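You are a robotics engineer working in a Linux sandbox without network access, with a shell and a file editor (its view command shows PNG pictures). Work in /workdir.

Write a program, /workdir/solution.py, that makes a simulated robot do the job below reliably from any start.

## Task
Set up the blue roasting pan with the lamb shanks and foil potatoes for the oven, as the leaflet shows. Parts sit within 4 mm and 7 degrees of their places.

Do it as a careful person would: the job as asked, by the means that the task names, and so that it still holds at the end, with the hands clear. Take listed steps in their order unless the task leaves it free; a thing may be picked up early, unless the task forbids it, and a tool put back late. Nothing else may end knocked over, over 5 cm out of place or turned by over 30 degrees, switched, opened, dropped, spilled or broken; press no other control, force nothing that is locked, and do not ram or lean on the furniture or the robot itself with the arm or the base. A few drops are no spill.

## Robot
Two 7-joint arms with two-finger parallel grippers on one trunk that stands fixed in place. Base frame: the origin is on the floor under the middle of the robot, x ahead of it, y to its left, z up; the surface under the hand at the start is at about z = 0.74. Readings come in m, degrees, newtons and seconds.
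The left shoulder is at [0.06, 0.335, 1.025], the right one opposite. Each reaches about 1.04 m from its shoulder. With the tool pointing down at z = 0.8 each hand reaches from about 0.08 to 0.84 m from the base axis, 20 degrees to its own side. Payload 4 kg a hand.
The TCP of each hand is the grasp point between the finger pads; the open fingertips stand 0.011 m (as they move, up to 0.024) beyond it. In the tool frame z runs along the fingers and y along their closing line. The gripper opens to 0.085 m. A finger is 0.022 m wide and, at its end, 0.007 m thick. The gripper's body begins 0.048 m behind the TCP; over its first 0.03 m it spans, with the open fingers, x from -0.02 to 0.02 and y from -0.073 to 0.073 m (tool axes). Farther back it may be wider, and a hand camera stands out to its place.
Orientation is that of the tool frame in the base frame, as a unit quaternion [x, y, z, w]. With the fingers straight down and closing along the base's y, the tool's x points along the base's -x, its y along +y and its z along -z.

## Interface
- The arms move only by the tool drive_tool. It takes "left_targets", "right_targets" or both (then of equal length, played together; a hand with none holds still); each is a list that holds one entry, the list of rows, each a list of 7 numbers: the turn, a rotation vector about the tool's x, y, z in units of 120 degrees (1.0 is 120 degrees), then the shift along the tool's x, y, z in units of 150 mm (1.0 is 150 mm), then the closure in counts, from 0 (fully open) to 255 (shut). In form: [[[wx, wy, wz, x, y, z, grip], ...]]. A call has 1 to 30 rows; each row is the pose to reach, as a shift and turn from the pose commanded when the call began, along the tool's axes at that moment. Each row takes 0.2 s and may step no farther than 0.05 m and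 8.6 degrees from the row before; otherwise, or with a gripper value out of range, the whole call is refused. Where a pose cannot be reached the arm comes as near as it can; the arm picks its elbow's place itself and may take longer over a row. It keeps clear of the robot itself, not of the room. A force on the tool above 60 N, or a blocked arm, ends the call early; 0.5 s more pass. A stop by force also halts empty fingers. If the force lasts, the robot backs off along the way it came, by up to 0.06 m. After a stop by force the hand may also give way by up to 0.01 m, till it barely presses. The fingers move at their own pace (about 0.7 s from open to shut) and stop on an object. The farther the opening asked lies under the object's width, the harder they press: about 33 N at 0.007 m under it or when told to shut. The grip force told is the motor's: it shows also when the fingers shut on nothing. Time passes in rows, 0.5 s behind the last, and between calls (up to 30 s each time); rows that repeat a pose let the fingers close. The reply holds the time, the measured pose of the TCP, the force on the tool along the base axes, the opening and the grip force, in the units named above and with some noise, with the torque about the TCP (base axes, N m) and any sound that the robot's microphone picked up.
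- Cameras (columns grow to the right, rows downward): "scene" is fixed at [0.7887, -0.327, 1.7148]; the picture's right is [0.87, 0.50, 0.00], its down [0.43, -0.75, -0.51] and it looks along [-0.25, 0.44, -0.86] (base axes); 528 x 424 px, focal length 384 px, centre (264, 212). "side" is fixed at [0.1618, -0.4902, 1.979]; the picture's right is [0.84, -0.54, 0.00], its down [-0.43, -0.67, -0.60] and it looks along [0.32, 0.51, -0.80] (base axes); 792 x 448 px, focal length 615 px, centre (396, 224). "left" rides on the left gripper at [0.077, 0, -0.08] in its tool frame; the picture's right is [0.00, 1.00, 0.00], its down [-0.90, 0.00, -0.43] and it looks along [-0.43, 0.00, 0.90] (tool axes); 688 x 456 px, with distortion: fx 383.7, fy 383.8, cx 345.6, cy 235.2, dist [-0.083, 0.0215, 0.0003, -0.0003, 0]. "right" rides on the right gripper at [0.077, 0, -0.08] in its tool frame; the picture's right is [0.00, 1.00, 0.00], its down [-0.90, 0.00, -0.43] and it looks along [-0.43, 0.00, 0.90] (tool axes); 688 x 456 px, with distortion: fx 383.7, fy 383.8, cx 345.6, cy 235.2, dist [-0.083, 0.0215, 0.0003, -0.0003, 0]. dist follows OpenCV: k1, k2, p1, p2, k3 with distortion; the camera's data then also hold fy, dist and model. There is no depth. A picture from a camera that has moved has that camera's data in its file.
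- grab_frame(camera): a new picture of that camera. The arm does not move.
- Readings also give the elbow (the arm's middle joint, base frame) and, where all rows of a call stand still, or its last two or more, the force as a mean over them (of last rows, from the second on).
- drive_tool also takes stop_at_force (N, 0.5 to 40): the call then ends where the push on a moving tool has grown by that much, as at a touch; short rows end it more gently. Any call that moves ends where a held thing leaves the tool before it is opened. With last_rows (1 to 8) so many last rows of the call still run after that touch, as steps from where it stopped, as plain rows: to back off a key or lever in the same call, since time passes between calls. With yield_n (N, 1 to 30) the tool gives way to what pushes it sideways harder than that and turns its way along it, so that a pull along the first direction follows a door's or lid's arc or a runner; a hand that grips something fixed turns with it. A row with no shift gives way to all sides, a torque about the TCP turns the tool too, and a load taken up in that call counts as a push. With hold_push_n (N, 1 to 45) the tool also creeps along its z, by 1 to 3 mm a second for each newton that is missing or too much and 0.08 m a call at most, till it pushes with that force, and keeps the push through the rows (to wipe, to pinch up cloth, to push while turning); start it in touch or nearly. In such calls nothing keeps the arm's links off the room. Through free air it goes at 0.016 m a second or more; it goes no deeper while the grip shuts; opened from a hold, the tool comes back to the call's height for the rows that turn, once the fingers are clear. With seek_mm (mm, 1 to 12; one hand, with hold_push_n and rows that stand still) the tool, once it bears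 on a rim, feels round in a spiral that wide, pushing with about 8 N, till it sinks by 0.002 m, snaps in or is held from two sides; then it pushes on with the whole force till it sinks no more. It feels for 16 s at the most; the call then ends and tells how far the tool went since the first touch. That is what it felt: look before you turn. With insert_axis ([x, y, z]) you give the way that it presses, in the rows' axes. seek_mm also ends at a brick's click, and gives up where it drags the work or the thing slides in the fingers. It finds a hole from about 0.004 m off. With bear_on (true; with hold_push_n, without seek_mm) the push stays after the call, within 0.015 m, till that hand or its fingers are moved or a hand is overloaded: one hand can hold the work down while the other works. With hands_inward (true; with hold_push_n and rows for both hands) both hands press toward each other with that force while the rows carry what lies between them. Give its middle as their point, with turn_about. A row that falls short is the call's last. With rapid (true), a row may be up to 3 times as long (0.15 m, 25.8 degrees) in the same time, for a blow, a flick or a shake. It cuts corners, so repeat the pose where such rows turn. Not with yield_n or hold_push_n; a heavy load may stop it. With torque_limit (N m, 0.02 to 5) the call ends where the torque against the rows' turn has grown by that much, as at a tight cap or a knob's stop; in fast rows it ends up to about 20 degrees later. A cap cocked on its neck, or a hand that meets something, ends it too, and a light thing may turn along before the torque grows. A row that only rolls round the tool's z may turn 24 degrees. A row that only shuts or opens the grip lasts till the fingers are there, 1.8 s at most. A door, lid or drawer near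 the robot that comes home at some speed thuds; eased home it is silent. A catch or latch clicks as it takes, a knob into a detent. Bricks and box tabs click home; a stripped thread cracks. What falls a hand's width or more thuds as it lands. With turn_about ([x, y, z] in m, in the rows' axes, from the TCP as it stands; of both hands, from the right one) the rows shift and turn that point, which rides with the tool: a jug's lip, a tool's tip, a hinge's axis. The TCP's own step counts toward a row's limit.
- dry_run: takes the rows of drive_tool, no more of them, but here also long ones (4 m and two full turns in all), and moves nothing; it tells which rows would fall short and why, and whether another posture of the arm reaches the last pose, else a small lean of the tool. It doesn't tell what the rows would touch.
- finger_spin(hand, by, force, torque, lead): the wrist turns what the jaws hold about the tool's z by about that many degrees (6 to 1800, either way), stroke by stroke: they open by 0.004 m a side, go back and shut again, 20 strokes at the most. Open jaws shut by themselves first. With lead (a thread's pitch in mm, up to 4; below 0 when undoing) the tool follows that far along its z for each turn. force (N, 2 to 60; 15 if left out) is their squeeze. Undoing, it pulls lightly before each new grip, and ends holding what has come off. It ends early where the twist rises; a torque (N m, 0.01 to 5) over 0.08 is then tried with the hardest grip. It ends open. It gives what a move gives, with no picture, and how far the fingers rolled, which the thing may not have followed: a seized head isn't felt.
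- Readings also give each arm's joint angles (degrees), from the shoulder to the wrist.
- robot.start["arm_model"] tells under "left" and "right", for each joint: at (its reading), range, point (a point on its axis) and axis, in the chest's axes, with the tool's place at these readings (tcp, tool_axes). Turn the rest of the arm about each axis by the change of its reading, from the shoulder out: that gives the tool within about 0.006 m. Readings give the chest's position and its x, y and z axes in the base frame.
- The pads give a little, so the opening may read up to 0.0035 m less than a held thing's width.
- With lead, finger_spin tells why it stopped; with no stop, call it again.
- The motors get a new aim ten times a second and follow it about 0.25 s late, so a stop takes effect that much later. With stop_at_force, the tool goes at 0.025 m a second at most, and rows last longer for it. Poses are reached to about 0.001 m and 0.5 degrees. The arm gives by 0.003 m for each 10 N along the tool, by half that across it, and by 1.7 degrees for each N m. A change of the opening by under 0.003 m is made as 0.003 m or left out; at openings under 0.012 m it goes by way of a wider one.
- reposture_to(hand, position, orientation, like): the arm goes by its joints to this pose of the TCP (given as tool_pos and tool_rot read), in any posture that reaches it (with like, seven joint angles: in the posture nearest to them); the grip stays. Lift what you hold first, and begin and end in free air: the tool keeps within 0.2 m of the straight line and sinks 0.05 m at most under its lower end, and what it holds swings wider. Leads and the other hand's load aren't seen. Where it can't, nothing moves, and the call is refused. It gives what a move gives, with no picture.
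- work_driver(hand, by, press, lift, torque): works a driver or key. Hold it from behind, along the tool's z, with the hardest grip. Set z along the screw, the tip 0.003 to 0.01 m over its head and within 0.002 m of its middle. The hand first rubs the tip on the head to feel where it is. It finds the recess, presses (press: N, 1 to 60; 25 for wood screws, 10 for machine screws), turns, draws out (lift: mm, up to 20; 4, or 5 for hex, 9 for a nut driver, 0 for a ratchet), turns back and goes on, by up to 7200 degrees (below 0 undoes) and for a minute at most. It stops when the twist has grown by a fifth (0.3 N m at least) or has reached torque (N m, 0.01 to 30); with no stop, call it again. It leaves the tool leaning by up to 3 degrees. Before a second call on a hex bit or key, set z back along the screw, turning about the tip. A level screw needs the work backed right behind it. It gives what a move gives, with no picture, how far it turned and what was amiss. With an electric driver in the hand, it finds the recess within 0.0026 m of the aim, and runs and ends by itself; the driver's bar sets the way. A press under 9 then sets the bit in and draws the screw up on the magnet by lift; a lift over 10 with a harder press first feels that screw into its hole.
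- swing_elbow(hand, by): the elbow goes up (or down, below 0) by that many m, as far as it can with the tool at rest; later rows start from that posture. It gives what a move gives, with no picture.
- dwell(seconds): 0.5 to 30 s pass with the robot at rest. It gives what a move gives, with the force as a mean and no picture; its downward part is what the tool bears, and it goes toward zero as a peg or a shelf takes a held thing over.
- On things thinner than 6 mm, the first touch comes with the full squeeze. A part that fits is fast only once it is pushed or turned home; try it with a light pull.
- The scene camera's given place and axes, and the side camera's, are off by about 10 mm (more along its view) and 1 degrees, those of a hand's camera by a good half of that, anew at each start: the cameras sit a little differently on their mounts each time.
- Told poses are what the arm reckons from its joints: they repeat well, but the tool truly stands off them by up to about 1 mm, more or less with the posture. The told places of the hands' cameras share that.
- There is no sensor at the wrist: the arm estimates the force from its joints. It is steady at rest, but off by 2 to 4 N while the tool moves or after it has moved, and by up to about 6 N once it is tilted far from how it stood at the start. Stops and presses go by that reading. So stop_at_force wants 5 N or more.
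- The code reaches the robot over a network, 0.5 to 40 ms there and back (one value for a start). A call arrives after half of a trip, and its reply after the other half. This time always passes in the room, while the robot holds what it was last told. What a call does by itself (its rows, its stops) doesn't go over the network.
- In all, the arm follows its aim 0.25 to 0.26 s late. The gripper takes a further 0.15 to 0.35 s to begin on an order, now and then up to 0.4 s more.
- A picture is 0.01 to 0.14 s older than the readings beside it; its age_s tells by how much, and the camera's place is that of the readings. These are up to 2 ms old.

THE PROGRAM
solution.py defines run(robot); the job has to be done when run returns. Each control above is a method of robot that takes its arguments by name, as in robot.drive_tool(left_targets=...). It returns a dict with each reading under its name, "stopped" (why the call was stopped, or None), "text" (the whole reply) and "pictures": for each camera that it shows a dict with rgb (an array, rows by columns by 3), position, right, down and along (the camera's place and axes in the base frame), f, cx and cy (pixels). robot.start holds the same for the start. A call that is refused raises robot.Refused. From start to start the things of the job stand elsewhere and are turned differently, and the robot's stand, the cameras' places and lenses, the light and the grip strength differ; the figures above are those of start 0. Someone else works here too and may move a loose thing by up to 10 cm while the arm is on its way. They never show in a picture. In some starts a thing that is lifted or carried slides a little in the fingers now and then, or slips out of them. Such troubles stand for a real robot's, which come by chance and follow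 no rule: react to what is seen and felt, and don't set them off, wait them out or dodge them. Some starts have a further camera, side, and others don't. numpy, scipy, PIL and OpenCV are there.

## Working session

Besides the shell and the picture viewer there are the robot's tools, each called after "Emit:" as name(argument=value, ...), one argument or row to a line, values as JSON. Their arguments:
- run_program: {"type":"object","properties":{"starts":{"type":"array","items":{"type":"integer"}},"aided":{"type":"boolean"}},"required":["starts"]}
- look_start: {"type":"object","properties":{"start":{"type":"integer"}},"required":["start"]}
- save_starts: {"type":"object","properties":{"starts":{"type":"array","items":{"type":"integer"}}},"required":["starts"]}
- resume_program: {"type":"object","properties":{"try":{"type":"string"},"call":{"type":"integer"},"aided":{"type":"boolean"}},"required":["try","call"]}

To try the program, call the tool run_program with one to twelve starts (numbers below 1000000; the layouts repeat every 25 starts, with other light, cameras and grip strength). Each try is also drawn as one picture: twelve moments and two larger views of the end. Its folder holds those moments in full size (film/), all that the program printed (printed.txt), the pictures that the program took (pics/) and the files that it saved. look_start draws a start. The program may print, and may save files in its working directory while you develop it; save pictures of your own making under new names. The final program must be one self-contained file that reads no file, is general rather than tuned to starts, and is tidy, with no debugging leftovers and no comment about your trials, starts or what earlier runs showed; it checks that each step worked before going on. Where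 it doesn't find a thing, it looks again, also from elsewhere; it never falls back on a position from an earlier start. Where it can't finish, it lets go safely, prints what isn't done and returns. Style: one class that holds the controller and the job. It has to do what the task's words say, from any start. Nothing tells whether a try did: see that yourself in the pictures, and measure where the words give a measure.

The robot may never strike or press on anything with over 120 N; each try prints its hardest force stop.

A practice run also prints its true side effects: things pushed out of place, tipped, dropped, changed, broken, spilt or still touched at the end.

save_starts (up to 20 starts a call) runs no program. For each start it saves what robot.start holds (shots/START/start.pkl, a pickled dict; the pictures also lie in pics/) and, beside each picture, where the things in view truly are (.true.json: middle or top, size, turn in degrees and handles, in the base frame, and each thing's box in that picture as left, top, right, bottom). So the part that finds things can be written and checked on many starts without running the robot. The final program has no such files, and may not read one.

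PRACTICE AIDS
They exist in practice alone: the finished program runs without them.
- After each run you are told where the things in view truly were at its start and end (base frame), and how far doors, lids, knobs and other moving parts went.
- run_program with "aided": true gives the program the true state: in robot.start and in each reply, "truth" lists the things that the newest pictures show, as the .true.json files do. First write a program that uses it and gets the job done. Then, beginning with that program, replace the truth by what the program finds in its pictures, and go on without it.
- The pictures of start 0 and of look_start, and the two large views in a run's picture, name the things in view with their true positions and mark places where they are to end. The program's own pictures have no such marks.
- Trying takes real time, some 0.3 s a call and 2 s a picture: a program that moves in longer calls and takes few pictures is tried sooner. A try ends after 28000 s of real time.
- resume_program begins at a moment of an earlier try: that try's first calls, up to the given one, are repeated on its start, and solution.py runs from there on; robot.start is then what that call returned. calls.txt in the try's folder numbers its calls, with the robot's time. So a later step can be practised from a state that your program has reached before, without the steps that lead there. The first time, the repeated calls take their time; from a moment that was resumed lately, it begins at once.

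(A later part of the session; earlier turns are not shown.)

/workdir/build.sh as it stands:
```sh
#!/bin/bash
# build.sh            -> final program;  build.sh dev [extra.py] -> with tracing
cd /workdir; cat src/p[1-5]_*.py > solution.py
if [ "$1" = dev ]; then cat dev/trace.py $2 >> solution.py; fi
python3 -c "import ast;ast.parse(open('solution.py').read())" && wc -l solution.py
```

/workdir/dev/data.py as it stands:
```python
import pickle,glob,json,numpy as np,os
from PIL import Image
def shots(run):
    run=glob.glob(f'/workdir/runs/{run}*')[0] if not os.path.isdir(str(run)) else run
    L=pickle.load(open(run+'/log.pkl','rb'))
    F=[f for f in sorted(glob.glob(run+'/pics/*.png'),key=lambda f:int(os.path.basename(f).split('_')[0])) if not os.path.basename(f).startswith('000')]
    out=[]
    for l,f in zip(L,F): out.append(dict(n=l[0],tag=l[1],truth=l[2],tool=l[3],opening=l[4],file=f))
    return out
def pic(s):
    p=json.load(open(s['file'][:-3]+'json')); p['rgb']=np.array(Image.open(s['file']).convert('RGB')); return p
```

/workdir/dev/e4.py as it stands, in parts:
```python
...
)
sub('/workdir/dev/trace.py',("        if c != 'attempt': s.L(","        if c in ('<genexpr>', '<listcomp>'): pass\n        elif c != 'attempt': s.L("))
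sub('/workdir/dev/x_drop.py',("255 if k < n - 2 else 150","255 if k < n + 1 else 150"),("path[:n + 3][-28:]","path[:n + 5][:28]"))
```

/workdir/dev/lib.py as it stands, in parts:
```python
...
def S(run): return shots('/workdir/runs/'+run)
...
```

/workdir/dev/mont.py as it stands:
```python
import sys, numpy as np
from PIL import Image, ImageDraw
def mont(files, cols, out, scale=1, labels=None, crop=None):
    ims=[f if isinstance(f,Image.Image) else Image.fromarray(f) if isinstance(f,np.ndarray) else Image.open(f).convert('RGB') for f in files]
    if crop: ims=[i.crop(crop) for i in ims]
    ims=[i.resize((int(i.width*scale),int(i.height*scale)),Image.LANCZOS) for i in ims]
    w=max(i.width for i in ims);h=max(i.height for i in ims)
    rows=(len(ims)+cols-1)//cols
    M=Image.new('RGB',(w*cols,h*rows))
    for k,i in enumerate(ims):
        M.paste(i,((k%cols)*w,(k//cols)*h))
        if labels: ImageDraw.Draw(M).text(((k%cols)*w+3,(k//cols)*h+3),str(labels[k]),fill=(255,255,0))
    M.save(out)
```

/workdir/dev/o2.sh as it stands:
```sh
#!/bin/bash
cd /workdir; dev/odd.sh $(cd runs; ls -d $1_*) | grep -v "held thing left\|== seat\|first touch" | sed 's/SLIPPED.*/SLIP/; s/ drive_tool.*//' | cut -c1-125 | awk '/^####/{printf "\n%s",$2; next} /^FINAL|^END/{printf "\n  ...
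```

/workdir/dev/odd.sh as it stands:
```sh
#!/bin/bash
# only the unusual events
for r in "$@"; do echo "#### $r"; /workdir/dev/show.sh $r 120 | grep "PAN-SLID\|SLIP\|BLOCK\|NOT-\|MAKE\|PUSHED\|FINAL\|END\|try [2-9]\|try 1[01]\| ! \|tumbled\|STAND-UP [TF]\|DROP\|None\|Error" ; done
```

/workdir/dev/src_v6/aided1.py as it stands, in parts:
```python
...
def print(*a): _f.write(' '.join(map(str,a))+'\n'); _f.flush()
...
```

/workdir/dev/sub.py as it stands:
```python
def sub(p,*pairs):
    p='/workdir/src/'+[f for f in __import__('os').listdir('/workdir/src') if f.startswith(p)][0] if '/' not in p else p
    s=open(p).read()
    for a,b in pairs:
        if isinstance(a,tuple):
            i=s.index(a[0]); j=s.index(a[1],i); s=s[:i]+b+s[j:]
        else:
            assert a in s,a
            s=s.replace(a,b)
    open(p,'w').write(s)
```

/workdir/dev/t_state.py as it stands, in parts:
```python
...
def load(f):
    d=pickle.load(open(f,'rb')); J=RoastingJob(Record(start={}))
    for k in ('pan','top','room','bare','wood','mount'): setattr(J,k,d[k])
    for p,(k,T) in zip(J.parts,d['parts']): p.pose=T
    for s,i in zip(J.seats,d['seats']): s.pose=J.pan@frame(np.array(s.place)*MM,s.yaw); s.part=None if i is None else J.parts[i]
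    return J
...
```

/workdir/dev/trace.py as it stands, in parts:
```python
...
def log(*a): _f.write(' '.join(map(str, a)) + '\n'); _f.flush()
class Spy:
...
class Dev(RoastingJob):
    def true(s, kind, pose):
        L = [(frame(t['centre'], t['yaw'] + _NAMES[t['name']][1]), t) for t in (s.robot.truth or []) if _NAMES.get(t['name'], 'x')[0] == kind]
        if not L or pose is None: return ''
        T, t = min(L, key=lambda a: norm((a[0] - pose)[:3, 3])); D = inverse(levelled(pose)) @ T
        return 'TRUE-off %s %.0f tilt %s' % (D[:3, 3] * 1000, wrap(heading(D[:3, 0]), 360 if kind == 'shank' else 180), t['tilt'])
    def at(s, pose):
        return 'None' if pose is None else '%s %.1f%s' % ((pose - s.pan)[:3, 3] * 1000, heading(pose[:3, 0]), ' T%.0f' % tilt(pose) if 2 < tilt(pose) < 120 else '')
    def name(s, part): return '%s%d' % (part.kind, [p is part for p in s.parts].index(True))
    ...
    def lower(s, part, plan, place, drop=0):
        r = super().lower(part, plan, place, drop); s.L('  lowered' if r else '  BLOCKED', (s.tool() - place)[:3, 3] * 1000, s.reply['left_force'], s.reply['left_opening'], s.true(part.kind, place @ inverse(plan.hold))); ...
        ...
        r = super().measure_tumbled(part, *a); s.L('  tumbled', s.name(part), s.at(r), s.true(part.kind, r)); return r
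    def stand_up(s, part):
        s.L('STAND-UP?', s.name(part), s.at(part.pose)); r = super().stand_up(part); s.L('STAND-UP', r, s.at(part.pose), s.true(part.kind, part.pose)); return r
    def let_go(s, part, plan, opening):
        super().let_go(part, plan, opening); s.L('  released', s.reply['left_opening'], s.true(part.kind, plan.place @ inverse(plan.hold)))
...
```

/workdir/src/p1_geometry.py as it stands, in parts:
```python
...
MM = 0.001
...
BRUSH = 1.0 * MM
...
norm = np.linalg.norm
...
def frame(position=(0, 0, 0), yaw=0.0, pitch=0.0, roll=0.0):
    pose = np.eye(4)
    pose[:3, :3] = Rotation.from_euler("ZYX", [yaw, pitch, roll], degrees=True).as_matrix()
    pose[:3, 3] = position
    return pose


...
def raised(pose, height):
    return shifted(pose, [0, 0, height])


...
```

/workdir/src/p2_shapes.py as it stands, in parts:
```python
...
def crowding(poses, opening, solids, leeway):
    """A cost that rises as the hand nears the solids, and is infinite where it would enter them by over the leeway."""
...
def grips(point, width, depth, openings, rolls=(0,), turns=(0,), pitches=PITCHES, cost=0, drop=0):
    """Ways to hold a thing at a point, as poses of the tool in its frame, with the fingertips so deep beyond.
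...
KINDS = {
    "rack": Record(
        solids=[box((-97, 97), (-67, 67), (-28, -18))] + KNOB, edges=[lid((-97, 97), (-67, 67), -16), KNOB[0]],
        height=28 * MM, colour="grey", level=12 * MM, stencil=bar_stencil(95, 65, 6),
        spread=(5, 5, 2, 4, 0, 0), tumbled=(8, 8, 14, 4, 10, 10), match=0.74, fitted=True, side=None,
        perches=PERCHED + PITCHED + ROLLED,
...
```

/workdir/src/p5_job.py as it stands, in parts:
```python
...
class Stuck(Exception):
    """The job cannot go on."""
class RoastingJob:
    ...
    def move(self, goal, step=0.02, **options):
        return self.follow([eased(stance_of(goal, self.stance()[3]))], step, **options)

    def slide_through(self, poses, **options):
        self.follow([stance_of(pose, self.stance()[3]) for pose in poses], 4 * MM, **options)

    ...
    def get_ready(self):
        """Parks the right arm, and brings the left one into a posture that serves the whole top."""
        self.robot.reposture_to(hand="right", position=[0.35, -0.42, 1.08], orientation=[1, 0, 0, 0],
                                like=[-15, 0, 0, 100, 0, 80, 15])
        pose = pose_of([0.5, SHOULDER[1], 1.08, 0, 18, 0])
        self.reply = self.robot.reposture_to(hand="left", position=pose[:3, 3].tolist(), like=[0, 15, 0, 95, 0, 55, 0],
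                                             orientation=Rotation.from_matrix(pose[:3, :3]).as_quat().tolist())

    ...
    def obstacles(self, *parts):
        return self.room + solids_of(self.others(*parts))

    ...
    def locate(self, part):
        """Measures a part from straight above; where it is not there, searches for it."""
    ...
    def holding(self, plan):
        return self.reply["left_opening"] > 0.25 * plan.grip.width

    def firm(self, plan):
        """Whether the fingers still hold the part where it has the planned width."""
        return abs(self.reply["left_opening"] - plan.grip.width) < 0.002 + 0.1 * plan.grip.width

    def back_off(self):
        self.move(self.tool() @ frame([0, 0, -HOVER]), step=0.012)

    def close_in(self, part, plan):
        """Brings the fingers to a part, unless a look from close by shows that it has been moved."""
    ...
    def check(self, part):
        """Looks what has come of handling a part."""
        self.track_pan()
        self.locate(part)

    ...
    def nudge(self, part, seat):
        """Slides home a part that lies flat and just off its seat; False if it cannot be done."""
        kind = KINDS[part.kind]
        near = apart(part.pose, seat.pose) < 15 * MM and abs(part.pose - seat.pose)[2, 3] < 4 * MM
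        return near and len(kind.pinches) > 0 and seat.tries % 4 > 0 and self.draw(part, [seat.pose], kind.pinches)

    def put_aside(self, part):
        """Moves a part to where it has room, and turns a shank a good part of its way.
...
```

```bash
cd /workdir; dev/o2.sh 037 | cut -c1-900
```

```text
037_start603 | 72 NOT-TAKEN 0.02 T [-15.6 94. -55.3] -3 tilt 0 |105 tumbled rest7 [46.2 75.4 20.4] 89.4 T [0.4 0.3 0.6] 1 tilt 0 |320 PUSHED potato (-48, -110, 28) [-1. -1. 0.]
   FINAL div(0,1) res(-0,0) rac(1,-1) sha(1,-1) sha(0,1) pot(-1,-1) pot(-2,-2) pot(1,0) pot(1,1)
   END t 517.6 calls 337 pics 67 open 0 tries [1, 2, 1, 1, 2, 3, 1, 2, 2]
037_start604
   FINAL div(-1,0) res(-0,1) rac(1,1) sha(1,-0) sha(0,-0) pot(-2,0) pot(1,-1) pot(-1,1) pot(-1,0)
   END t 401.0 calls 268 pics 55 open 0 tries [1, 1, 1, 2, 1, 1, 2, 1, 1]
037_start605 | 88 NOT-TAKEN 0.0396 T [-102.4 -4. -50.7] -0 tilt 0 |121 tumbled rack0 [0.2 -77. 29.1] 0.5 T [0.3 -0.5 -1.1] 1 tilt 0 |163 tumbled shank2 [-124.2 334.9 33.8] 177.1 T [-0.7 0.4 0.2] -0 tilt 0 |163 MAKE-WAY shank2
   FINAL div(0,1) res(-0,1) rac(0,-0) sha(0,1) sha(0,-0) pot(-1,1) pot(-2,-2) pot(-1,-1) pot(-0,0)
   END t 454.2 calls 298 pics 64 open 0 tries [1, 1, 2, 2, 2, 1, 1, 1, 1]
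037_start606 |123 MAKE-WAY shank1 |164 MAKE-WAY shank2
   FINAL div(0,0) res(-1,0) rac(1,-0) sha(-1,-1) sha(0,1) pot(-0,-2) pot(1,0) pot(1,-1) pot(1,0)
   END t 530.0 calls 328 pics 64 open 0 tries [1, 1, 2, 2, 3, 1, 1, 2, 1]
037_start607
   FINAL div(0,0) res(-1,1) rac(0,0) sha(2,0) sha(-1,0) pot(1,-1) pot(1,0) pot(-1,-1) pot(-1,-1)
   END t 489.3 calls 315 pics 61 open 0 tries [1, 1, 1, 4, 1, 2, 2, 1, 1]
037_start608 |112 tumbled shank2 [-15.4 352.4 33.5] 21.2 T [-0.4 -0.1 0.5] 1 tilt 0 |206 NOT-TAKEN 0.0684 T [60.7 34.2 -51.2] 2 tilt 0
   FINAL div(1,1) res(-0,0) rac(1,1) sha(1,0) sha(0,-1) pot(2,-1) pot(-2,-2) pot(-1,-1) pot(-0,0)
   END t 427.1 calls 288 pics 61 open 0 tries [1, 1, 1, 1, 1, 3, 2, 1, 1]
037_start610 | 50 SLIP | 58 see divider8 1 1.0 None m0.00 other 0.50  | 67 tumbled divider8 [-34.3 -2.3 49.4] 0.2 T17 T [0.2 0.8 0.6] -0 tilt 17 | 67 STAND-UP False [-34.3 -2.3 49.4] 0.2 T17 T [0.2 0.8 0.6] -0 tilt 17 |270 SLIP
   FINAL div(1,0) res(-0,0) rac(-1,-2) sha(0,-0) sha(1,-0) pot(-0,-1) pot(-1,2) pot(-0,0) pot(-1,2)
   END t 521.4 calls 342 pics 69 open 0 tries [3, 1, 1, 2, 1, 2, 1, 2, 2]
037_start611
   FINAL div(-1,0) res(-1,0) rac(1,-1) sha(2,1) sha(-1,-0) pot(1,-2) pot(-1,1) pot(-1,0) pot(-1,-1)
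   END t 397.7 calls 267 pics 55 open 0 tries [1, 1, 1, 2, 1, 2, 1, 1, 1]
037_start612 |129 MAKE-WAY shank1
   FINAL div(1,0) res(-0,0) rac(0,-1) sha(0,0) sha(0,0) pot(-0,-2) pot(-0,-2) pot(-0,-1) pot(1,0)
   END t 424.4 calls 277 pics 56 open 0 tries [1, 1, 1, 1, 2, 1, 1, 2, 1]
037_start613 | ! 54 stopped in row 2 : it sank and bears again, or is held from two sides | 73 SLIP | 90 tumbled rest7 [-267.8 321.6 4.] 138.9 T107 T [0.1 -0.5 -1.] 0 tilt 106 |107 STAND-UP True [-289.4 297. 16.] 138.5 T [-0.5 -0.6 0.] 1 tilt 0 |238 NOT-TAKEN 0.068 T [39.1 53.9 -55.1] -3 tilt 0 |290 SLIP
   FINAL div(-1,1) res(-1,0) rac(1,-0) sha(0,-1) sha(0,-1) pot(-1,-0) pot(-0,-2) pot(-0,1) pot(1,1)
   END t 505.9 calls 330 pics 71 open 0 tries [1, 3, 1, 1, 1, 1, 1, 3, 2]
037_start614 | 92 SLIP |111 PUSHED divider (0, 0, 22) [1. 1. 0.] |159 MAKE-WAY shank2 |188 SLIP
   FINAL div(0,0) res(0,1) rac(0,0) sha(-1,0) sha(-1,0) pot(1,-1) pot(1,2) pot(1,-1) pot(0,0)
   END t 571.0 calls 359 pics 70 open 0 tries [1, 1, 3, 1, 5, 1, 1, 2, 1]
037_start615
   FINAL div(0,0) res(-0,1) rac(1,-0) sha(0,1) sha(0,1) pot(1,0) pot(1,0) pot(-0,1) pot(-0,-1)
   END t 424.9 calls 286 pics 57 open 0 tries [1, 1, 1, 2, 2, 1, 2, 1, 1]
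```

```bash
cd /workdir/dev; cat > t_tilt.py <<'E'
import pickle,glob,os,collections
first=True
for d in sorted(glob.glob('/workdir/runs/03[1-7]_*')):
    if not os.path.exists(d+'/log.pkl'): continue
    L=pickle.load(open(d+'/log.pkl','rb'))
    if not L[0][2]: continue
    seen=collections.defaultdict(set)
    for n,tag,truth,tool,op in L:
        for t in truth or []:
            if t['name'] in('lamb shank','foil-wrapped potato') and t['tilt']>5: seen[t['name'][:4]].add(round(t['tilt']))
    last=[(t['name'][:4],t['tilt']) for e in L[-3:-2] for t in e[2] if t['name'] in('lamb shank','foil-wrapped potato') and t['tilt']>3]
    if first: print([t for t in L[-1][2] if 'potato' in t['name'] or 'shank' in t['name']][-2:]); first=False
    if seen: print(os.path.basename(d),{k:sorted(v) for k,v in seen.items()},'END',last)
E
timeout 200 python3 t_tilt.py
```

```text
[{'name': 'foil-wrapped potato', 'centre': [0.778, 0.307, 0.773], 'size': [0.08, 0.052, 0.048], 'yaw': 176.0, 'tilt': 0, 'foot_top_z': [0.749, 0.796]}, {'name': 'foil-wrapped potato', 'centre': [0.682, 0.371, 0.773], 'size': [0.08, 0.052, 0.048], 'yaw': -1.0, 'tilt': 0, 'foot_top_z': [0.749, 0.796]}]
031_start119 {'foil': [129]} END [('foil', 129)]
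031_start316 {'lamb': [44, 60]} END [('lamb', 60)]
031_start409 {'lamb': [30, 35]} END [('lamb', 30)]
031_start416 {'lamb': [44, 150]} END [('lamb', 150)]
033_start416 {'lamb': [30, 44]} END [('lamb', 30)]
033_start509 {'lamb': [30, 35]} END [('lamb', 30)]
033_start516 {'lamb': [44, 120]} END [('lamb', 120)]
033_start609 {'lamb': [35]} END [('lamb', 35)]
034_start504 {'lamb': [30]} END [('lamb', 30)]
034_start506 {'lamb': [60, 64]} END [('lamb', 60)]
034_start507 {'lamb': [30], 'foil': [17]} END [('lamb', 30)]
034_start508 {'lamb': [77, 90], 'foil': [47]} END [('lamb', 90), ('foil', 47)]
036_start516 {'lamb': [30, 44]} END [('lamb', 30)]
036_start522 {'foil': [39, 49]} END [('foil', 39)]
036_start523 {'lamb': [30, 42]} END [('lamb', 30)]
036_start609 {'lamb': [30, 35]} END [('lamb', 30)]
037_start610 {'foil': [47]} END [('foil', 47)]
```

```bash
cd /workdir/dev; cat > t_y.py <<'E'
from lib import *
ims=[];labs=[]
for run,k in (('031_start416',-1),('033_start516',-2),('034_start508',-2),('037_start610',-1),('036_start522',-1),('031_start119',-1)):
    sh=S(run); s=sh[k]
    if run=='031_start416': s=[x for x in sh if any(t['name']=='lamb shank' and t['tilt']==150 for t in x['truth'])][-1]
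    ims.append(pic(s)['rgb'][20:380,100:590]); labs.append(run+' '+str([(t['name'][:4],t['tilt'],t['centre'][:2]) for t in s['truth'] if t['tilt']>5 and t['name'][:4] in('lamb','foil')]))
    if run=='033_start516': print([t for t in s['truth'] if 'shank' in t['name']])
mont(ims,3,'../view/a.png',1.0,labels=labs)
E
timeout 100 python3 t_y.py
```

```text
[{'name': 'lamb shank', 'centre': [0.719, 0.713, 0.779], 'size': [0.159, 0.058, 0.058], 'yaw': 0.0, 'tilt': 120, 'foot_top_z': [0.739, 0.819]}, {'name': 'lamb shank', 'centre': [0.681, 0.445, 0.774], 'size': [0.159, 0.058, 0.058], 'yaw': 33.0, 'tilt': 0, 'foot_top_z': [0.745, 0.803]}]
```

View /workdir/view/a.png

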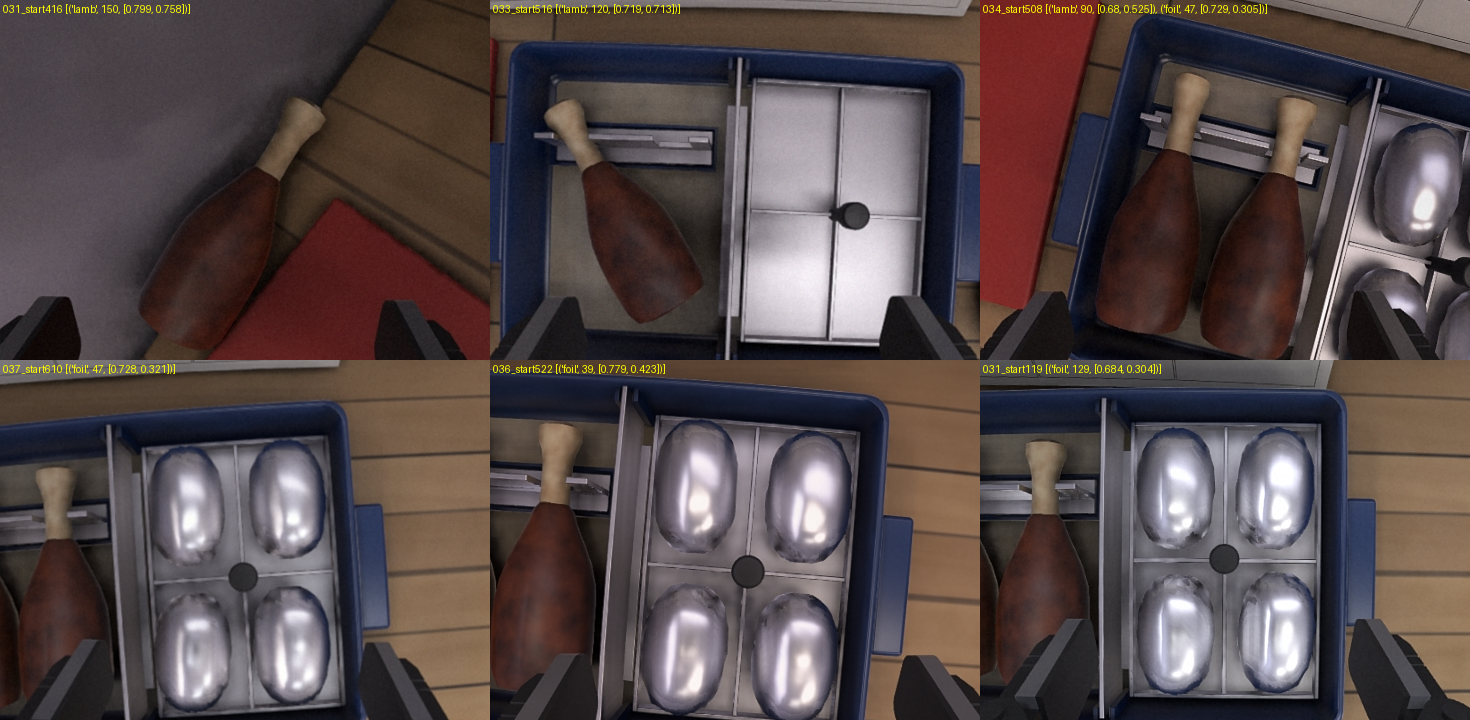

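```bash
cd /workdir; python3 - <<'E'
import glob,re,collections
for d in sorted(glob.glob('runs/03[1-7]_*/dev.txt')):
    cur=None; out=[]
    for l in open(d):
        m=re.search(r'take potato\d c\d+ d0 x0 w(\d+) o\d+ r\d+ \((-?\d+),(-?\d+)\)',l)
        if m: cur=m.groups()
        elif ' take ' in l: cur=None
        m=re.search(r'  took ([\d.]+) TRUE-off \[(.*)\] \S+ tilt (\d+)',l)
        if m and cur and cur[0]=='51': out.append('%s,%s:%.1f%s'%(cur[1],cur[2],float(m[1])*1000,'' if int(m[3])<3 else '(T%s)'%m[3]))
    if out and ('037' in d or 'T' in ' '.join(out)): print(d[5:17],*out)
E
```

```text
031_start119 10,-20:49.6 0,-22:50.3 0,-22:50.0(T128) 0,-20:49.1(T131) 10,-5:51.2 0,0:52.0
033_start503 0,-22:50.3(T3) 0,-20:49.2(T3) 0,-22:49.6 0,-20:48.8 0,-20:48.8 0,0:52.2 0,0:52.2 0,0:52.2
034_start504 0,-22:50.1 0,-22:50.1(T3) 0,-20:50.4 0,-22:49.6 0,0:52.1 0,0:52.1
034_start507 0,-22:50.2(T3) 10,-20:48.5(T17) 0,-20:50.2(T3) 0,-22:49.5 0,-10:50.8 0,0:51.5 0,-5:51.2
034_start508 0,-22:49.7 0,-20:49.3(T48) 0,-22:50.0 0,0:52.2 10,0:52.2
036_start516 0,-22:50.4 0,-22:49.6(T5) 0,-20:49.6 0,0:52.0 0,0:51.6
036_start518 0,-20:49.9 0,-20:48.8 0,-20:50.3(T3) 0,-20:49.9 0,0:51.9 0,0:51.9
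036_start521 0,-22:49.9(T4) 0,-20:49.3 0,-22:49.9 0,0:51.6 0,0:49.6(T3) 10,0:51.9
036_start522 10,-20:49.6 0,-22:50.0 0,-22:50.3(T39) 0,-22:50.0 10,0:48.5(T39) 0,0:52.2
037_start603 0,-22:50.4 0,-22:49.9 0,-20:49.7 0,-22:49.7 0,0:52.0 0,0:52.0 0,0:51.5 0,0:52.0
037_start604 0,-20:49.9 0,-20:50.4 0,-20:49.5 0,0:51.9 0,0:51.7
037_start605 0,-22:50.4 0,-22:49.5 0,0:51.9 0,0:51.6
037_start606 0,-22:50.0 0,-22:50.4 0,0:51.7 0,5:51.7 20,-9:50.8
037_start607 0,-22:50.4 0,-20:49.9 0,-22:49.7 0,-20:48.9 0,0:52.0 0,-10:51.5
037_start608 0,-22:49.6 0,-20:48.8 0,-20:48.4 0,-20:49.9 0,0:52.0 0,0:52.0
037_start610 0,-22:50.0(T3) 0,-20:49.1 0,-22:50.0(T4) 0,0:51.7 0,0:50.0(T47) 0,-10:50.4 0,0:48.9
037_start611 0,-22:50.3(T3) 0,-20:49.2 0,-22:50.3 10,0:52.2 0,-10:51.1
037_start612 0,-22:49.6 0,-22:49.6 0,0:51.7 0,5:51.7 0,0:52.1
037_start613 0,-22:50.4 0,-22:49.6 10,0:52.0 0,-5:51.6 10,0:52.0 0,0:52.0
037_start614 10,-20:49.5 0,-22:50.3 0,0:51.9 10,0:51.9 10,-10:50.7
037_start615 0,-22:50.4 0,-22:50.4(T3) 0,-22:49.7 0,0:52.0 0,0:52.0
```

```bash
cd /workdir; ls shots/16 shots/16/pics | head -20; python3 - <<'E'
import json,glob
keys=set()
for f in glob.glob('shots/*/pics/*.true.json'):
    d=json.load(open(f))
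    L=d if isinstance(d,list) else d.get('things',d)
    for t in L: keys|=set(t) if isinstance(t,dict) else {t}
print(keys)
E
ls view pics | head -40
```

```text
shots/16:
pics
start.pkl

shots/16/pics:
000_left.json
000_left.png
000_left.true.json
000_right.json
000_right.png
000_right.true.json
000_scene.json
000_scene.png
000_scene.true.json
000_side.json
000_side.png
000_side.true.json
{'centre', 'tilt', 'yaw', 'box', 'name', 'foot_top_z', 'size'}
pics:

view:
a.png
b.png
c.png
```

```bash
cd /workdir; ls dev | tr '\n' ' '; ls runs | head -12 | tr '\n' ' '; ls runs/00[1-3]*/pics | head -40 | tr '\n' ' '
```

```text
ba.pkl ba.py base.py brief.sh c0.npy cal.pkl data.py e.py e1.py e2.py e3.py e4.py e5.py geo.py layouts.py lib.py m1.py m2.py m3.py mont.py o.txt o2.sh odd.sh potD.pkl prof.npy show.sh src_v1 src_v2 src_v3 src_v4 src_v5 src_v6 sub.py t_ba.py t_block.py t_cal.py t_cal2.py t_col.py t_cover.py t_det.py t_det2.py t_err.py t_ext.py t_fit.py t_foil.py t_grip.py t_hop.py t_map.py t_nudge.py t_opts.py t_pan.py t_plan.py t_pot.py t_pot2.py t_pot3.py t_pot4.py t_pot5.py t_pot6.py t_prof.py t_rank.py t_rec.py t_rim.py t_rim2.py t_rim3.py t_rim4.py t_see.py t_share.py t_side.py t_st.py t_state.py t_surv.py t_surv2.py t_surv3.py t_tilt.py t_tum.py t_tum2.py t_v.py t_v2.py t_v3.py t_v4.py t_v5.py t_x.py t_y.py trace.py tum0.txt tum1.txt tum2.txt x_blk.py x_cap.py x_d1.py x_drop.py x_drop1.py x_far.py x_open.py x_settle.py x_wall.py 003_start0 004_start0 005_start0 006_start0 007_start4 008_start1 008_start10 008_start13 008_start14 008_start15 008_start2 008_start21 000_left.json 000_left.png 000_right.json 000_right.png 000_scene.json 000_scene.png 000_side.json 000_side.png 003_left.json 003_left.png 006_left.json 006_left.png 008_left.json 008_left.png 010_left.json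 010_left.png 013_left.json 013_left.png 015_left.json 015_left.png 018_left.json 018_left.png 022_left.json 022_left.png 024_left.json 024_left.png 026_left.json 026_left.png 029_left.json 029_left.png 031_left.json 031_left.png 034_left.json 034_left.png 036_left.json 036_left.png 039_left.json 039_left.png 041_left.json 041_left.png 
```

```bash
cd /workdir/dev; cat > t_y.py <<'E'
from lib import *
import json
from PIL import Image
best=[]
for f in glob.glob('/workdir/runs/00[3-7]*/pics/*_left.json'):
    d=json.load(open(f)); a=np.array(d['along']); p=np.array(d['position'])
    v=np.array([0.93,0.48,0.87])-p
    best.append((a@v/norm(v),norm(v),f))
best.sort(reverse=True); print(best[:4])
Image.open(best[0][2].replace('.json','.png')).resize((1376,912),Image.LANCZOS).save('../view/a.png')
E
timeout 100 python3 t_y.py
```

```text
[(np.float64(0.96668038130461), np.float64(0.1915073105654194), '/workdir/runs/003_start0/pics/006_left.json'), (np.float64(0.9233831473953575), np.float64(0.3371745097127006), '/workdir/runs/003_start0/pics/003_left.json'), (np.float64(0.8886352333752778), np.float64(0.21058573076065726), '/workdir/runs/003_start0/pics/018_left.json'), (np.float64(0.806851508292629), np.float64(0.2297177833777785), '/workdir/runs/003_start0/pics/008_left.json')]
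```

View /workdir/view/a.png

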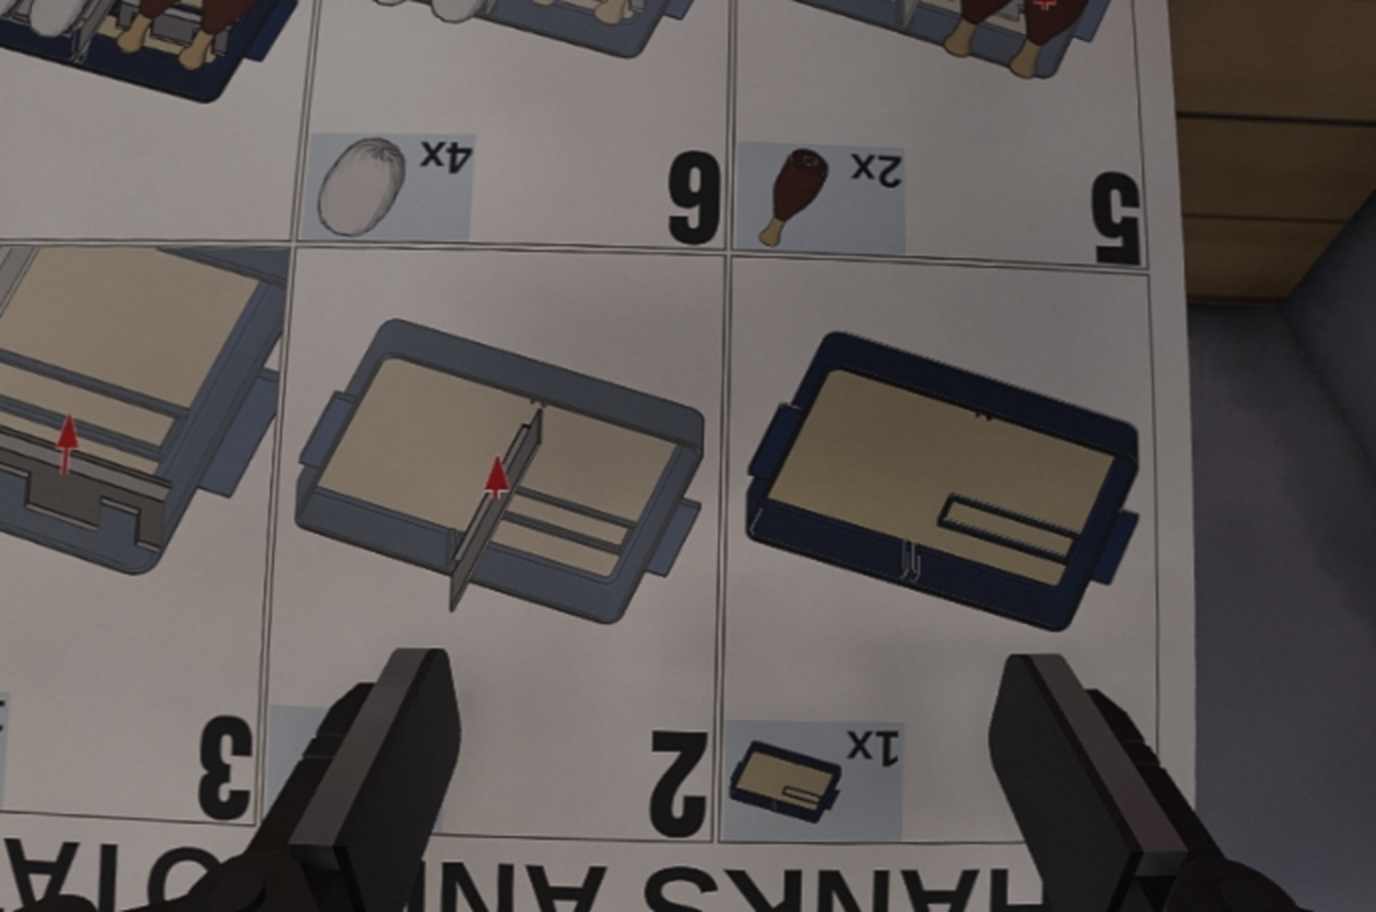

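```bash
cd /workdir/dev; cp -r ../src src_v7; cat > e1.py <<'E'
from sub import sub
sub('p1',("CLEAR_RIM = 0.52\n","CLEAR_RIM = 0.52\nWIDEST = 51.3 * MM\n"))
sub('p2',("FAR_KNOB_GRIPS = grips(","GAUGE_GRIPS = grips((0, 0, 0), 51, 6, (64,))\nFAR_KNOB_GRIPS = grips("))
sub('p5',
("picture=None, failed=[])\n                      for kind in KINDS","picture=None, failed=[], fallen=False)\n                      for kind in KINDS"),
('''            if above and self.lower(part, plan, plan.place, plan.grip.drop) or not self.holding(plan):
''','''            if above and self.lower(part, plan, plan.place, plan.grip.drop) or not self.holding(plan):
                part.fallen |= not self.holding(plan)
'''),
('''    # ------------------------------------------------------------ the steps
''','''    def roll_back(self, part):
        """Rolls a potato that has fallen back on to its flat, on which level fingers find it widest.

        Where the fingers have no room for that, it is put aside first; False if neither can be done.
        """
        def leaning(roll):
            return part.pose @ frame(roll=roll) @ plan.hold

        def width(roll):
            self.set_fingers(plan.opening)
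            self.move(leaning(roll))
            self.set_fingers(0)
            return self.reply["left_opening"]

        plan = self.plan(part, [part.pose], GAUGE_GRIPS)
        if plan is None or crowding(map(leaning, (-18, 18)), plan.opening, self.obstacles(part), BRUSH) == np.inf:
            return self.put_aside(part)
        if self.close_in(part, plan):
            for _ in range(4):
                part.fallen = width(0) < WIDEST
                if not part.fallen:
                    break
                wider = max((-18, 18), key=width)
                end = leaning(0 if width(wider) > WIDEST else -wider / 2)
                self.slide_through([raised(self.tool(), 3 * MM), raised(end, 3 * MM), end], stop_at_force=20)
            self.let_go(part, plan, plan.opening)
        self.check(part)
        return True

    # ------------------------------------------------------------ the steps
'''),
('''        if not self.nudge(part, seat):
''','''        if part.kind == "potato" and part.fallen and seat.tries < 7 and self.roll_back(part):
            return
        if not self.nudge(part, seat):
'''))
E
python3 e1.py; cat >> trace.py <<'E'
E
python3 - <<'E'
s=open('/workdir/dev/trace.py').read()
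s=s.replace("    def stand_up(s, part):","""    def roll_back(s, part):
        s.L('ROLL-BACK?', s.name(part), s.at(part.pose), s.true(part.kind, part.pose)); r = super().roll_back(part); s.L('ROLL-BACK', r, 'fallen', part.fallen, s.true(part.kind, part.pose)); return r
    def set_fingers(s, opening):
        super().set_fingers(opening)
        if sys._getframe(1).f_code.co_name == 'width' and opening == 0: s.L('      width', sys._getframe(1).f_locals['roll'], s.reply['left_opening'], s.true('potato', s.tool())[-8:])
    def stand_up(s, part):""")
open('/workdir/dev/trace.py','w').write(s)
E
cat > x_roll.py <<'E'


class Roller(Dev):
    def fill_seats(s):
        for part, steps in zip([p for p in s.parts if p.kind == 'potato'], STEPS):
            s.locate(part)
            for step in steps:
                plan = s.plan(part, [part.pose], GAUGE_GRIPS)
                if plan and s.close_in(part, plan):
                    a, b = (part.pose @ frame(roll=r) @ plan.hold for r in (-step / 2, step / 2))
                    if crowding([a, b], plan.opening, s.obstacles(part), BRUSH) < np.inf:
                        s.move(a); s.set_fingers(0); s.slide_through([raised(a, 4 * MM), raised(b, 4 * MM), raised(b, 1 * MM)]); s.let_go(part, plan, plan.opening)
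                    else: s.back_off()
                s.locate(part)
            part.fallen = True
            for _ in range(3):
                if part.fallen: s.roll_back(part)
        raise Stuck('test over')
def run(robot):
    job = Roller(Spy(robot)); job.robot.hook = job.watch
    job.run(); log('END t', job.robot.t, 'calls', job.robot.n)
E
(echo; echo "STEPS=[(18,),(44,),(-44,-30),(-44,-44,-44)]"; cat x_roll.py) > x_roll1.py; cd ..; ./build.sh dev dev/x_roll1.py
```

```text
1727 solution.py
```

Emit:
run_program(
  starts=[520,601],
  aided=true,
)

```text
start 520: the program ran to its end; ended at 331 s after 220 calls; force stops 0; side effects: none; picture: runs/038_start520/film.png
truly, at the start (base frame, m): pan divider middle [0.454, 0.315, 0.762], turned -141.0 degrees; bone rest middle [0.488, 0.551, 0.761], turned 13.0 degrees; potato rack middle [0.886, -0.005, 0.768], turned 36.0 degrees; lamb shank middle [0.666, 0.672, 0.779], turned -13.0 degrees; lamb shank middle [0.694, 0.551, 0.779], turned -3.0 degrees; foil-wrapped potato middle [0.338, 0.218, 0.764], turned -95.0 degrees; foil-wrapped potato middle [0.577, -0.103, 0.764], turned 68.0 degrees; foil-wrapped potato middle [0.501, 0.102, 0.764], turned 12.0 degrees; foil-wrapped potato middle [0.696, -0.016, 0.764], turned 91.0 degrees; blue roasting pan middle [0.68, 0.315, 0.766], turned -90.0 degrees; flame ring middle [0.58, -0.22, 0.746], turned -90.0 degrees; red meat board middle [0.693, 0.597, 0.745], turned -90.0 degrees; gas knob middle [0.513, -0.31, 0.752], turned -90.0 degrees; gas jet middle [0.515, -0.37, 0.749], turned -90.0 degrees; spill dish middle [0.736, -0.213, 0.749], turned -90.0 degrees
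truly, at the end (base frame, m): pan divider middle [0.454, 0.315, 0.762], turned -141.0 degrees; bone rest middle [0.488, 0.551, 0.761], turned 13.0 degrees; potato rack middle [0.886, -0.005, 0.768], turned 36.0 degrees; lamb shank middle [0.666, 0.672, 0.779], turned -13.0 degrees; lamb shank middle [0.694, 0.551, 0.779], turned -3.0 degrees; foil-wrapped potato middle [0.329, 0.218, 0.764], turned -98.0 degrees; foil-wrapped potato middle [0.576, -0.101, 0.764], turned 67.0 degrees; foil-wrapped potato middle [0.503, 0.089, 0.764], turned 9.0 degrees; foil-wrapped potato middle [0.68, -0.018, 0.764], turned 91.0 degrees; gas jet middle [0.515, -0.37, 0.749], turned -90.0 degrees; blue roasting pan middle [0.68, 0.315, 0.766], turned -90.0 degrees; inner crown middle [0.513, -0.497, 0.748], turned -90.0 degrees; gas knob middle [0.513, -0.31, 0.752], turned -90.0 degrees; flame cap middle [0.508, -0.583, 0.747], turned -90.0 degrees
Cannot go on: test over
Not done: the divider is not in its place at (0, 0) mm from the pan's middle.
Not done: the rest is not in its place at (46, 76) mm from the pan's middle.
Not done: the rack is not in its place at (0, -77) mm from the pan's middle.
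Not done: the shank is not in its place at (0, 109) mm from the pan's middle.
Not done: the shank is not in its place at (0, 43) mm from the pan's middle.
Not done: the potato is not in its place at (48, -110) mm from the pan's middle.
Not done: the potato is not in its place at (-48, -110) mm from the pan's middle.
Not done: the potato is not in its place at (48, -44) mm from the pan's middle.
Not done: the potato is not in its place at (-48, -44) mm from the pan's middle.

start 601: the program ran to its end; ended at 583 s after 412 calls; force stops 0; side effects: none; picture: runs/038_start601/film.png
truly, at the start (base frame, m): pan divider middle [0.575, 0.351, 0.762], turned -8.0 degrees; bone rest middle [0.543, 0.616, 0.761], turned -67.0 degrees; potato rack middle [0.895, -0.029, 0.768], turned 2.0 degrees; lamb shank middle [0.777, 0.646, 0.779], turned -19.0 degrees; lamb shank middle [0.436, 0.537, 0.769], turned 73.0 degrees; foil-wrapped potato middle [0.483, 0.335, 0.764], turned 139.0 degrees; foil-wrapped potato middle [0.397, 0.031, 0.764], turned -79.0 degrees; foil-wrapped potato middle [0.486, 0.22, 0.764], turned 79.0 degrees; foil-wrapped potato middle [0.646, 0.051, 0.764], turned 18.0 degrees; blue roasting pan middle [0.73, 0.315, 0.766], turned -90.0 degrees; red meat board middle [0.736, 0.596, 0.745], turned -90.0 degrees; flame ring middle [0.63, -0.22, 0.746], turned -90.0 degrees
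truly, at the end (base frame, m): pan divider middle [0.575, 0.351, 0.762], turned -8.0 degrees; bone rest middle [0.543, 0.616, 0.761], turned -67.0 degrees; potato rack middle [0.895, -0.029, 0.768], turned 2.0 degrees; lamb shank middle [0.777, 0.646, 0.779], turned -19.0 degrees; lamb shank middle [0.436, 0.537, 0.769], turned 73.0 degrees; foil-wrapped potato middle [0.483, 0.335, 0.764], turned 135.0 degrees; foil-wrapped potato middle [0.432, 0.029, 0.762], turned -81.0 degrees; foil-wrapped potato middle [0.498, 0.216, 0.764], turned 80.0 degrees; foil-wrapped potato middle [0.642, 0.059, 0.764], turned 16.0 degrees; gas jet middle [0.565, -0.37, 0.749], turned -90.0 degrees; inner crown middle [0.563, -0.497, 0.748], turned -90.0 degrees; blue roasting pan middle [0.73, 0.315, 0.766], turned -90.0 degrees; gas knob middle [0.563, -0.31, 0.752], turned -90.0 degrees
Cannot go on: test over
Not done: the divider is not in its place at (0, 0) mm from the pan's middle.
Not done: the rest is not in its place at (46, 76) mm from the pan's middle.
Not done: the rack is not in its place at (0, -77) mm from the pan's middle.
Not done: the shank is not in its place at (0, 109) mm from the pan's middle.
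Not done: the shank is not in its place at (0, 43) mm from the pan's middle.
Not done: the potato is not in its place at (48, -110) mm from the pan's middle.
Not done: the potato is not in its place at (-48, -110) mm from the pan's middle.
Not done: the potato is not in its place at (48, -44) mm from the pan's middle.
Not done: the potato is not in its place at (-48, -44) mm from the pan's middle.
```

```bash
cd /workdir; grep -h "ROLL\|width\|!\|END" runs/038_*/dev.txt | cut -c1-130 | sed 's/TRUE-off \[.*\]//' | awk '/width/{printf " w%s=%.1f(T%s)",$4,$5*1000,$NF; next}{printf "\n%s",$0}'
```

```text
 55 t=90 ROLL-BACK? potato3 [-350.7  -95.5   19. ] 82.9  -1 tilt 0 w0=52.0(T0)
 71 t=113 ROLL-BACK True fallen False  1 tilt 0
      ! 82 left hand out of reach, approached as far as the arm can: row 7 (row 7: joint 4 at its end (1 is at the shoulder); shor
 87 t=140 ROLL-BACK? potato4 [  -0.2 -332.4   19. ] 89.4  2 tilt 0 w0=52.0(T0)
103 t=163 ROLL-BACK True fallen False  1 tilt 0
132 t=204 ROLL-BACK? potato5 [-177.3 -224.9   19. ] 12.0  -1 tilt 47 w0=50.0(T47) w-18=50.0(T49) w18=48.0(T47) w-18=50.4(T47) w0=51.6(T1)
161 t=243 ROLL-BACK True fallen False  -1 tilt 0
      ! 170 left hand out of reach, approached as far as the arm can: row 3 (row 3: joint 4 at its end (1 is at the shoulder); sho
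      ! 172 left hand out of reach, approached as far as the arm can: row 1 (row 1: joint 4 at its end (1 is at the shoulder); sho
      ! 183 left hand out of reach, approached as far as the arm can: row 3 (row 3: joint 4 at its end (1 is at the shoulder); sho
      ! 185 left hand out of reach, approached as far as the arm can: row 1 (row 1: joint 4 at its end (1 is at the shoulder); sho
      ! 196 left hand out of reach, approached as far as the arm can: row 3 (row 3: joint 4 at its end (1 is at the shoulder); sho
      ! 198 left hand out of reach, approached as far as the arm can: row 1 (row 1: joint 4 at its end (1 is at the shoulder); sho
203 t=304 ROLL-BACK? potato6 [-105.1 -415.7   19. ] 66.7  0 tilt 0 w0=52.0(T1)
219 t=328 ROLL-BACK True fallen False  0 tilt 0
END t 331.2 calls 220
 55 t=88 ROLL-BACK? potato3 [ -87.2 -256.2   19. ] 18.0  -2 tilt 0 w0=52.0(T1)
 71 t=108 ROLL-BACK True fallen False  -2 tilt 0
 87 t=131 ROLL-BACK? potato4 [-244.5   18.7   19. ] 137.0  1 tilt 49 w0=49.1(T48) w-18=49.1(T49) w18=49.7(T49) w18=49.1(T49) w0=52.0(T0)
116 t=171 ROLL-BACK True fallen False  -1 tilt 0
145 t=215 ROLL-BACK? potato5 [-231.3  -95.9   19. ] 80.2  -0 tilt 47 w0=50.1(T48) w-18=50.1(T47) w18=48.8(T48) w-18=50.1(T46) w0=52.0(T0)
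174 t=259 ROLL-BACK True fallen False  -1 tilt 0
216 t=314 ROLL-BACK? potato6 [-319.8 -281.1   19. ] 104.7  -1 tilt 105 w0=48.8(T104) w-18=47.6(T105) w18=48.8(T104) w18=48.8(T105) w0=49.1(T129) w-18=48.4(T129) w18=50.8(T128) w18=50.4(T128) w0=49.1(T159) w-18=50.1(T159) w18=51.6(T159) w18=51.6(T159) w0=49.7(T159) w-18=50.1(T159) w18=51.6(T159) w18=52.0(T159)
281 t=401 ROLL-BACK True fallen True  -2 tilt 159
281 t=401 ROLL-BACK? potato6 [-312.5 -282.2   19. ] 103.3  -2 tilt 159 w0=50.1(T160) w-18=49.7(T159) w18=51.6(T159) w18=52.0(T159) w0=49.7(T159) w-18=49.7(T159) w18=51.6(T159) w18=52.0(T159) w0=49.7(T159) w-18=50.1(T159) w18=52.0(T159) w18=52.0(T159) w0=49.7(T159) w-18=50.1(T159) w18=51.6(T160) w18=52.0(T160)
346 t=490 ROLL-BACK True fallen True  -2 tilt 159
346 t=490 ROLL-BACK? potato6 [-305.2 -283.1   19. ] 102.4  -2 tilt 159 w0=49.7(T159) w-18=49.1(T159) w18=52.0(T159) w18=52.0(T159) w0=49.7(T159) w-18=50.1(T159) w18=51.6(T159) w18=52.0(T159) w0=49.7(T159) w-18=49.7(T159) w18=51.6(T160) w18=52.0(T159) w0=49.7(T159) w-18=50.1(T159) w18=52.0(T159) w18=52.0(T159)
411 t=580 ROLL-BACK True fallen True  -1 tilt 159
END t 582.8 calls 412
```

```bash
cd /workdir/dev; cat > e1.py <<'E'
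from sub import sub
sub('p1',("WIDEST = 51.3 * MM","WIDEST = 50.9 * MM"))
sub('p5',
(("    def roll_back(self, part):","    # ------------------------------------------------------------ the steps"),
'''    def roll_back(self, part):
        """Rolls a fallen potato, step by step, on to its flat, on which level fingers find it widest.

        Where the fingers have no room for that, it is put aside first; False if neither can be done.
        """
        def width(lean):
            self.set_fingers(plan.opening)
            self.move(holds[lean])
            self.set_fingers(0)
            return self.reply["left_opening"]

        plan = self.plan(part, [part.pose], GAUGE_GRIPS)
        if plan is None:
            return self.put_aside(part)
        holds = {lean: part.pose @ frame(roll=lean) @ plan.hold for lean in (-16, 0, 16)}
        cramped = crowding(holds.values(), plan.opening, self.obstacles(part), BRUSH) == np.inf
        if cramped or not all(map(reachable, holds.values())):
            return self.put_aside(part)
        if self.close_in(part, plan):
            part.fallen, lean = False, None
            for _ in range(11):
                if width(0) > WIDEST or not self.firm(plan):
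                    break
                lean = lean or max((-16, 16), key=width)
                width(lean)
                way = [raised(holds[lean], 3 * MM), raised(holds[-lean], 3 * MM), raised(holds[-lean], 1 * MM)]
                self.slide_through(way, stop_at_force=20)
            self.let_go(part, plan, plan.opening)
        self.check(part)
        return True

'''))
E
python3 e1.py; sed -i "s/f_locals\['roll'\]/f_locals['lean']/" trace.py
sed -i 's/raise Stuck(.test over.)/s.seats = []; raise Stuck("test over")/' x_roll.py
(echo; echo "STEPS=[(-44,-30),(44,44,44),(44,44,44,44),(44,)]"; cat x_roll.py) > x_roll1.py; cd ..; ./build.sh dev dev/x_roll1.py
```

```text
1729 solution.py
```

Emit:
run_program(
  starts=[608,601],
  aided=true,
)

```text
start 608: the program ran to its end; ended at 583 s after 400 calls; force stops 0; side effects: none; picture: runs/039_start608/film.png
truly, at the start (base frame, m): pan divider middle [0.433, 0.552, 0.762], turned -111.0 degrees; bone rest middle [0.456, 0.728, 0.761], turned 119.0 degrees; potato rack middle [0.864, 0.132, 0.768], turned -102.0 degrees; lamb shank middle [0.664, 0.767, 0.779], turned 22.0 degrees; lamb shank middle [0.693, 0.651, 0.779], turned -3.0 degrees; foil-wrapped potato middle [0.44, 0.233, 0.764], turned -142.0 degrees; foil-wrapped potato middle [0.567, 0.04, 0.764], turned 148.0 degrees; foil-wrapped potato middle [0.664, 0.132, 0.764], turned 101.0 degrees; foil-wrapped potato middle [0.475, 0.389, 0.764], turned -54.0 degrees; flame ring middle [0.58, -0.12, 0.746], turned -90.0 degrees; gas knob middle [0.513, -0.21, 0.752], turned -90.0 degrees; red meat board middle [0.693, 0.697, 0.745], turned -90.0 degrees; gas jet middle [0.515, -0.27, 0.749], turned -90.0 degrees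; blue roasting pan middle [0.68, 0.415, 0.766], turned -90.0 degrees
truly, at the end (base frame, m): pan divider middle [0.433, 0.552, 0.762], turned -111.0 degrees; bone rest middle [0.456, 0.728, 0.761], turned 119.0 degrees; potato rack middle [0.864, 0.132, 0.768], turned -102.0 degrees; lamb shank middle [0.664, 0.767, 0.779], turned 22.0 degrees; lamb shank middle [0.693, 0.651, 0.779], turned -3.0 degrees; foil-wrapped potato middle [0.439, 0.233, 0.764], turned -142.0 degrees; foil-wrapped potato middle [0.591, 0.051, 0.763], turned 161.0 degrees; foil-wrapped potato middle [0.648, 0.134, 0.764], turned 96.0 degrees; foil-wrapped potato middle [0.481, 0.401, 0.764], turned -51.0 degrees; flame cap middle [0.508, -0.483, 0.747], turned -90.0 degrees; blue roasting pan middle [0.68, 0.415, 0.766], turned -90.0 degrees; gas jet middle [0.515, -0.27, 0.749], turned -90.0 degrees; gas knob middle [0.513, -0.21, 0.752], turned -90.0 degrees
Cannot go on: test over
The pan is set up as the leaflet shows.

start 601: the program ran to its end; ended at 620 s after 412 calls; force stops 0; side effects: none; picture: runs/039_start601/film.png
truly, at the start (base frame, m): pan divider middle [0.575, 0.351, 0.762], turned -8.0 degrees; bone rest middle [0.543, 0.616, 0.761], turned -67.0 degrees; potato rack middle [0.895, -0.029, 0.768], turned 2.0 degrees; lamb shank middle [0.777, 0.646, 0.779], turned -19.0 degrees; lamb shank middle [0.436, 0.537, 0.769], turned 73.0 degrees; foil-wrapped potato middle [0.483, 0.335, 0.764], turned 139.0 degrees; foil-wrapped potato middle [0.397, 0.031, 0.764], turned -79.0 degrees; foil-wrapped potato middle [0.486, 0.22, 0.764], turned 79.0 degrees; foil-wrapped potato middle [0.646, 0.051, 0.764], turned 18.0 degrees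; blue roasting pan middle [0.73, 0.315, 0.766], turned -90.0 degrees; red meat board middle [0.736, 0.596, 0.745], turned -90.0 degrees; flame ring middle [0.63, -0.22, 0.746], turned -90.0 degrees
truly, at the end (base frame, m): pan divider middle [0.575, 0.351, 0.762], turned -8.0 degrees; bone rest middle [0.543, 0.616, 0.761], turned -67.0 degrees; potato rack middle [0.895, -0.029, 0.768], turned 2.0 degrees; lamb shank middle [0.777, 0.646, 0.779], turned -19.0 degrees; lamb shank middle [0.436, 0.537, 0.769], turned 73.0 degrees; foil-wrapped potato middle [0.485, 0.33, 0.764], turned 137.0 degrees; foil-wrapped potato middle [0.395, 0.031, 0.764], turned -78.0 degrees; foil-wrapped potato middle [0.432, 0.178, 0.764], turned 75.0 degrees; foil-wrapped potato middle [0.658, 0.082, 0.764], turned 16.0 degrees; gas jet middle [0.565, -0.37, 0.749], turned -90.0 degrees; inner crown middle [0.563, -0.497, 0.748], turned -90.0 degrees; blue roasting pan middle [0.73, 0.315, 0.766], turned -90.0 degrees; gas knob middle [0.563, -0.31, 0.752], turned -90.0 degrees
Cannot go on: test over
The pan is set up as the leaflet shows.
```

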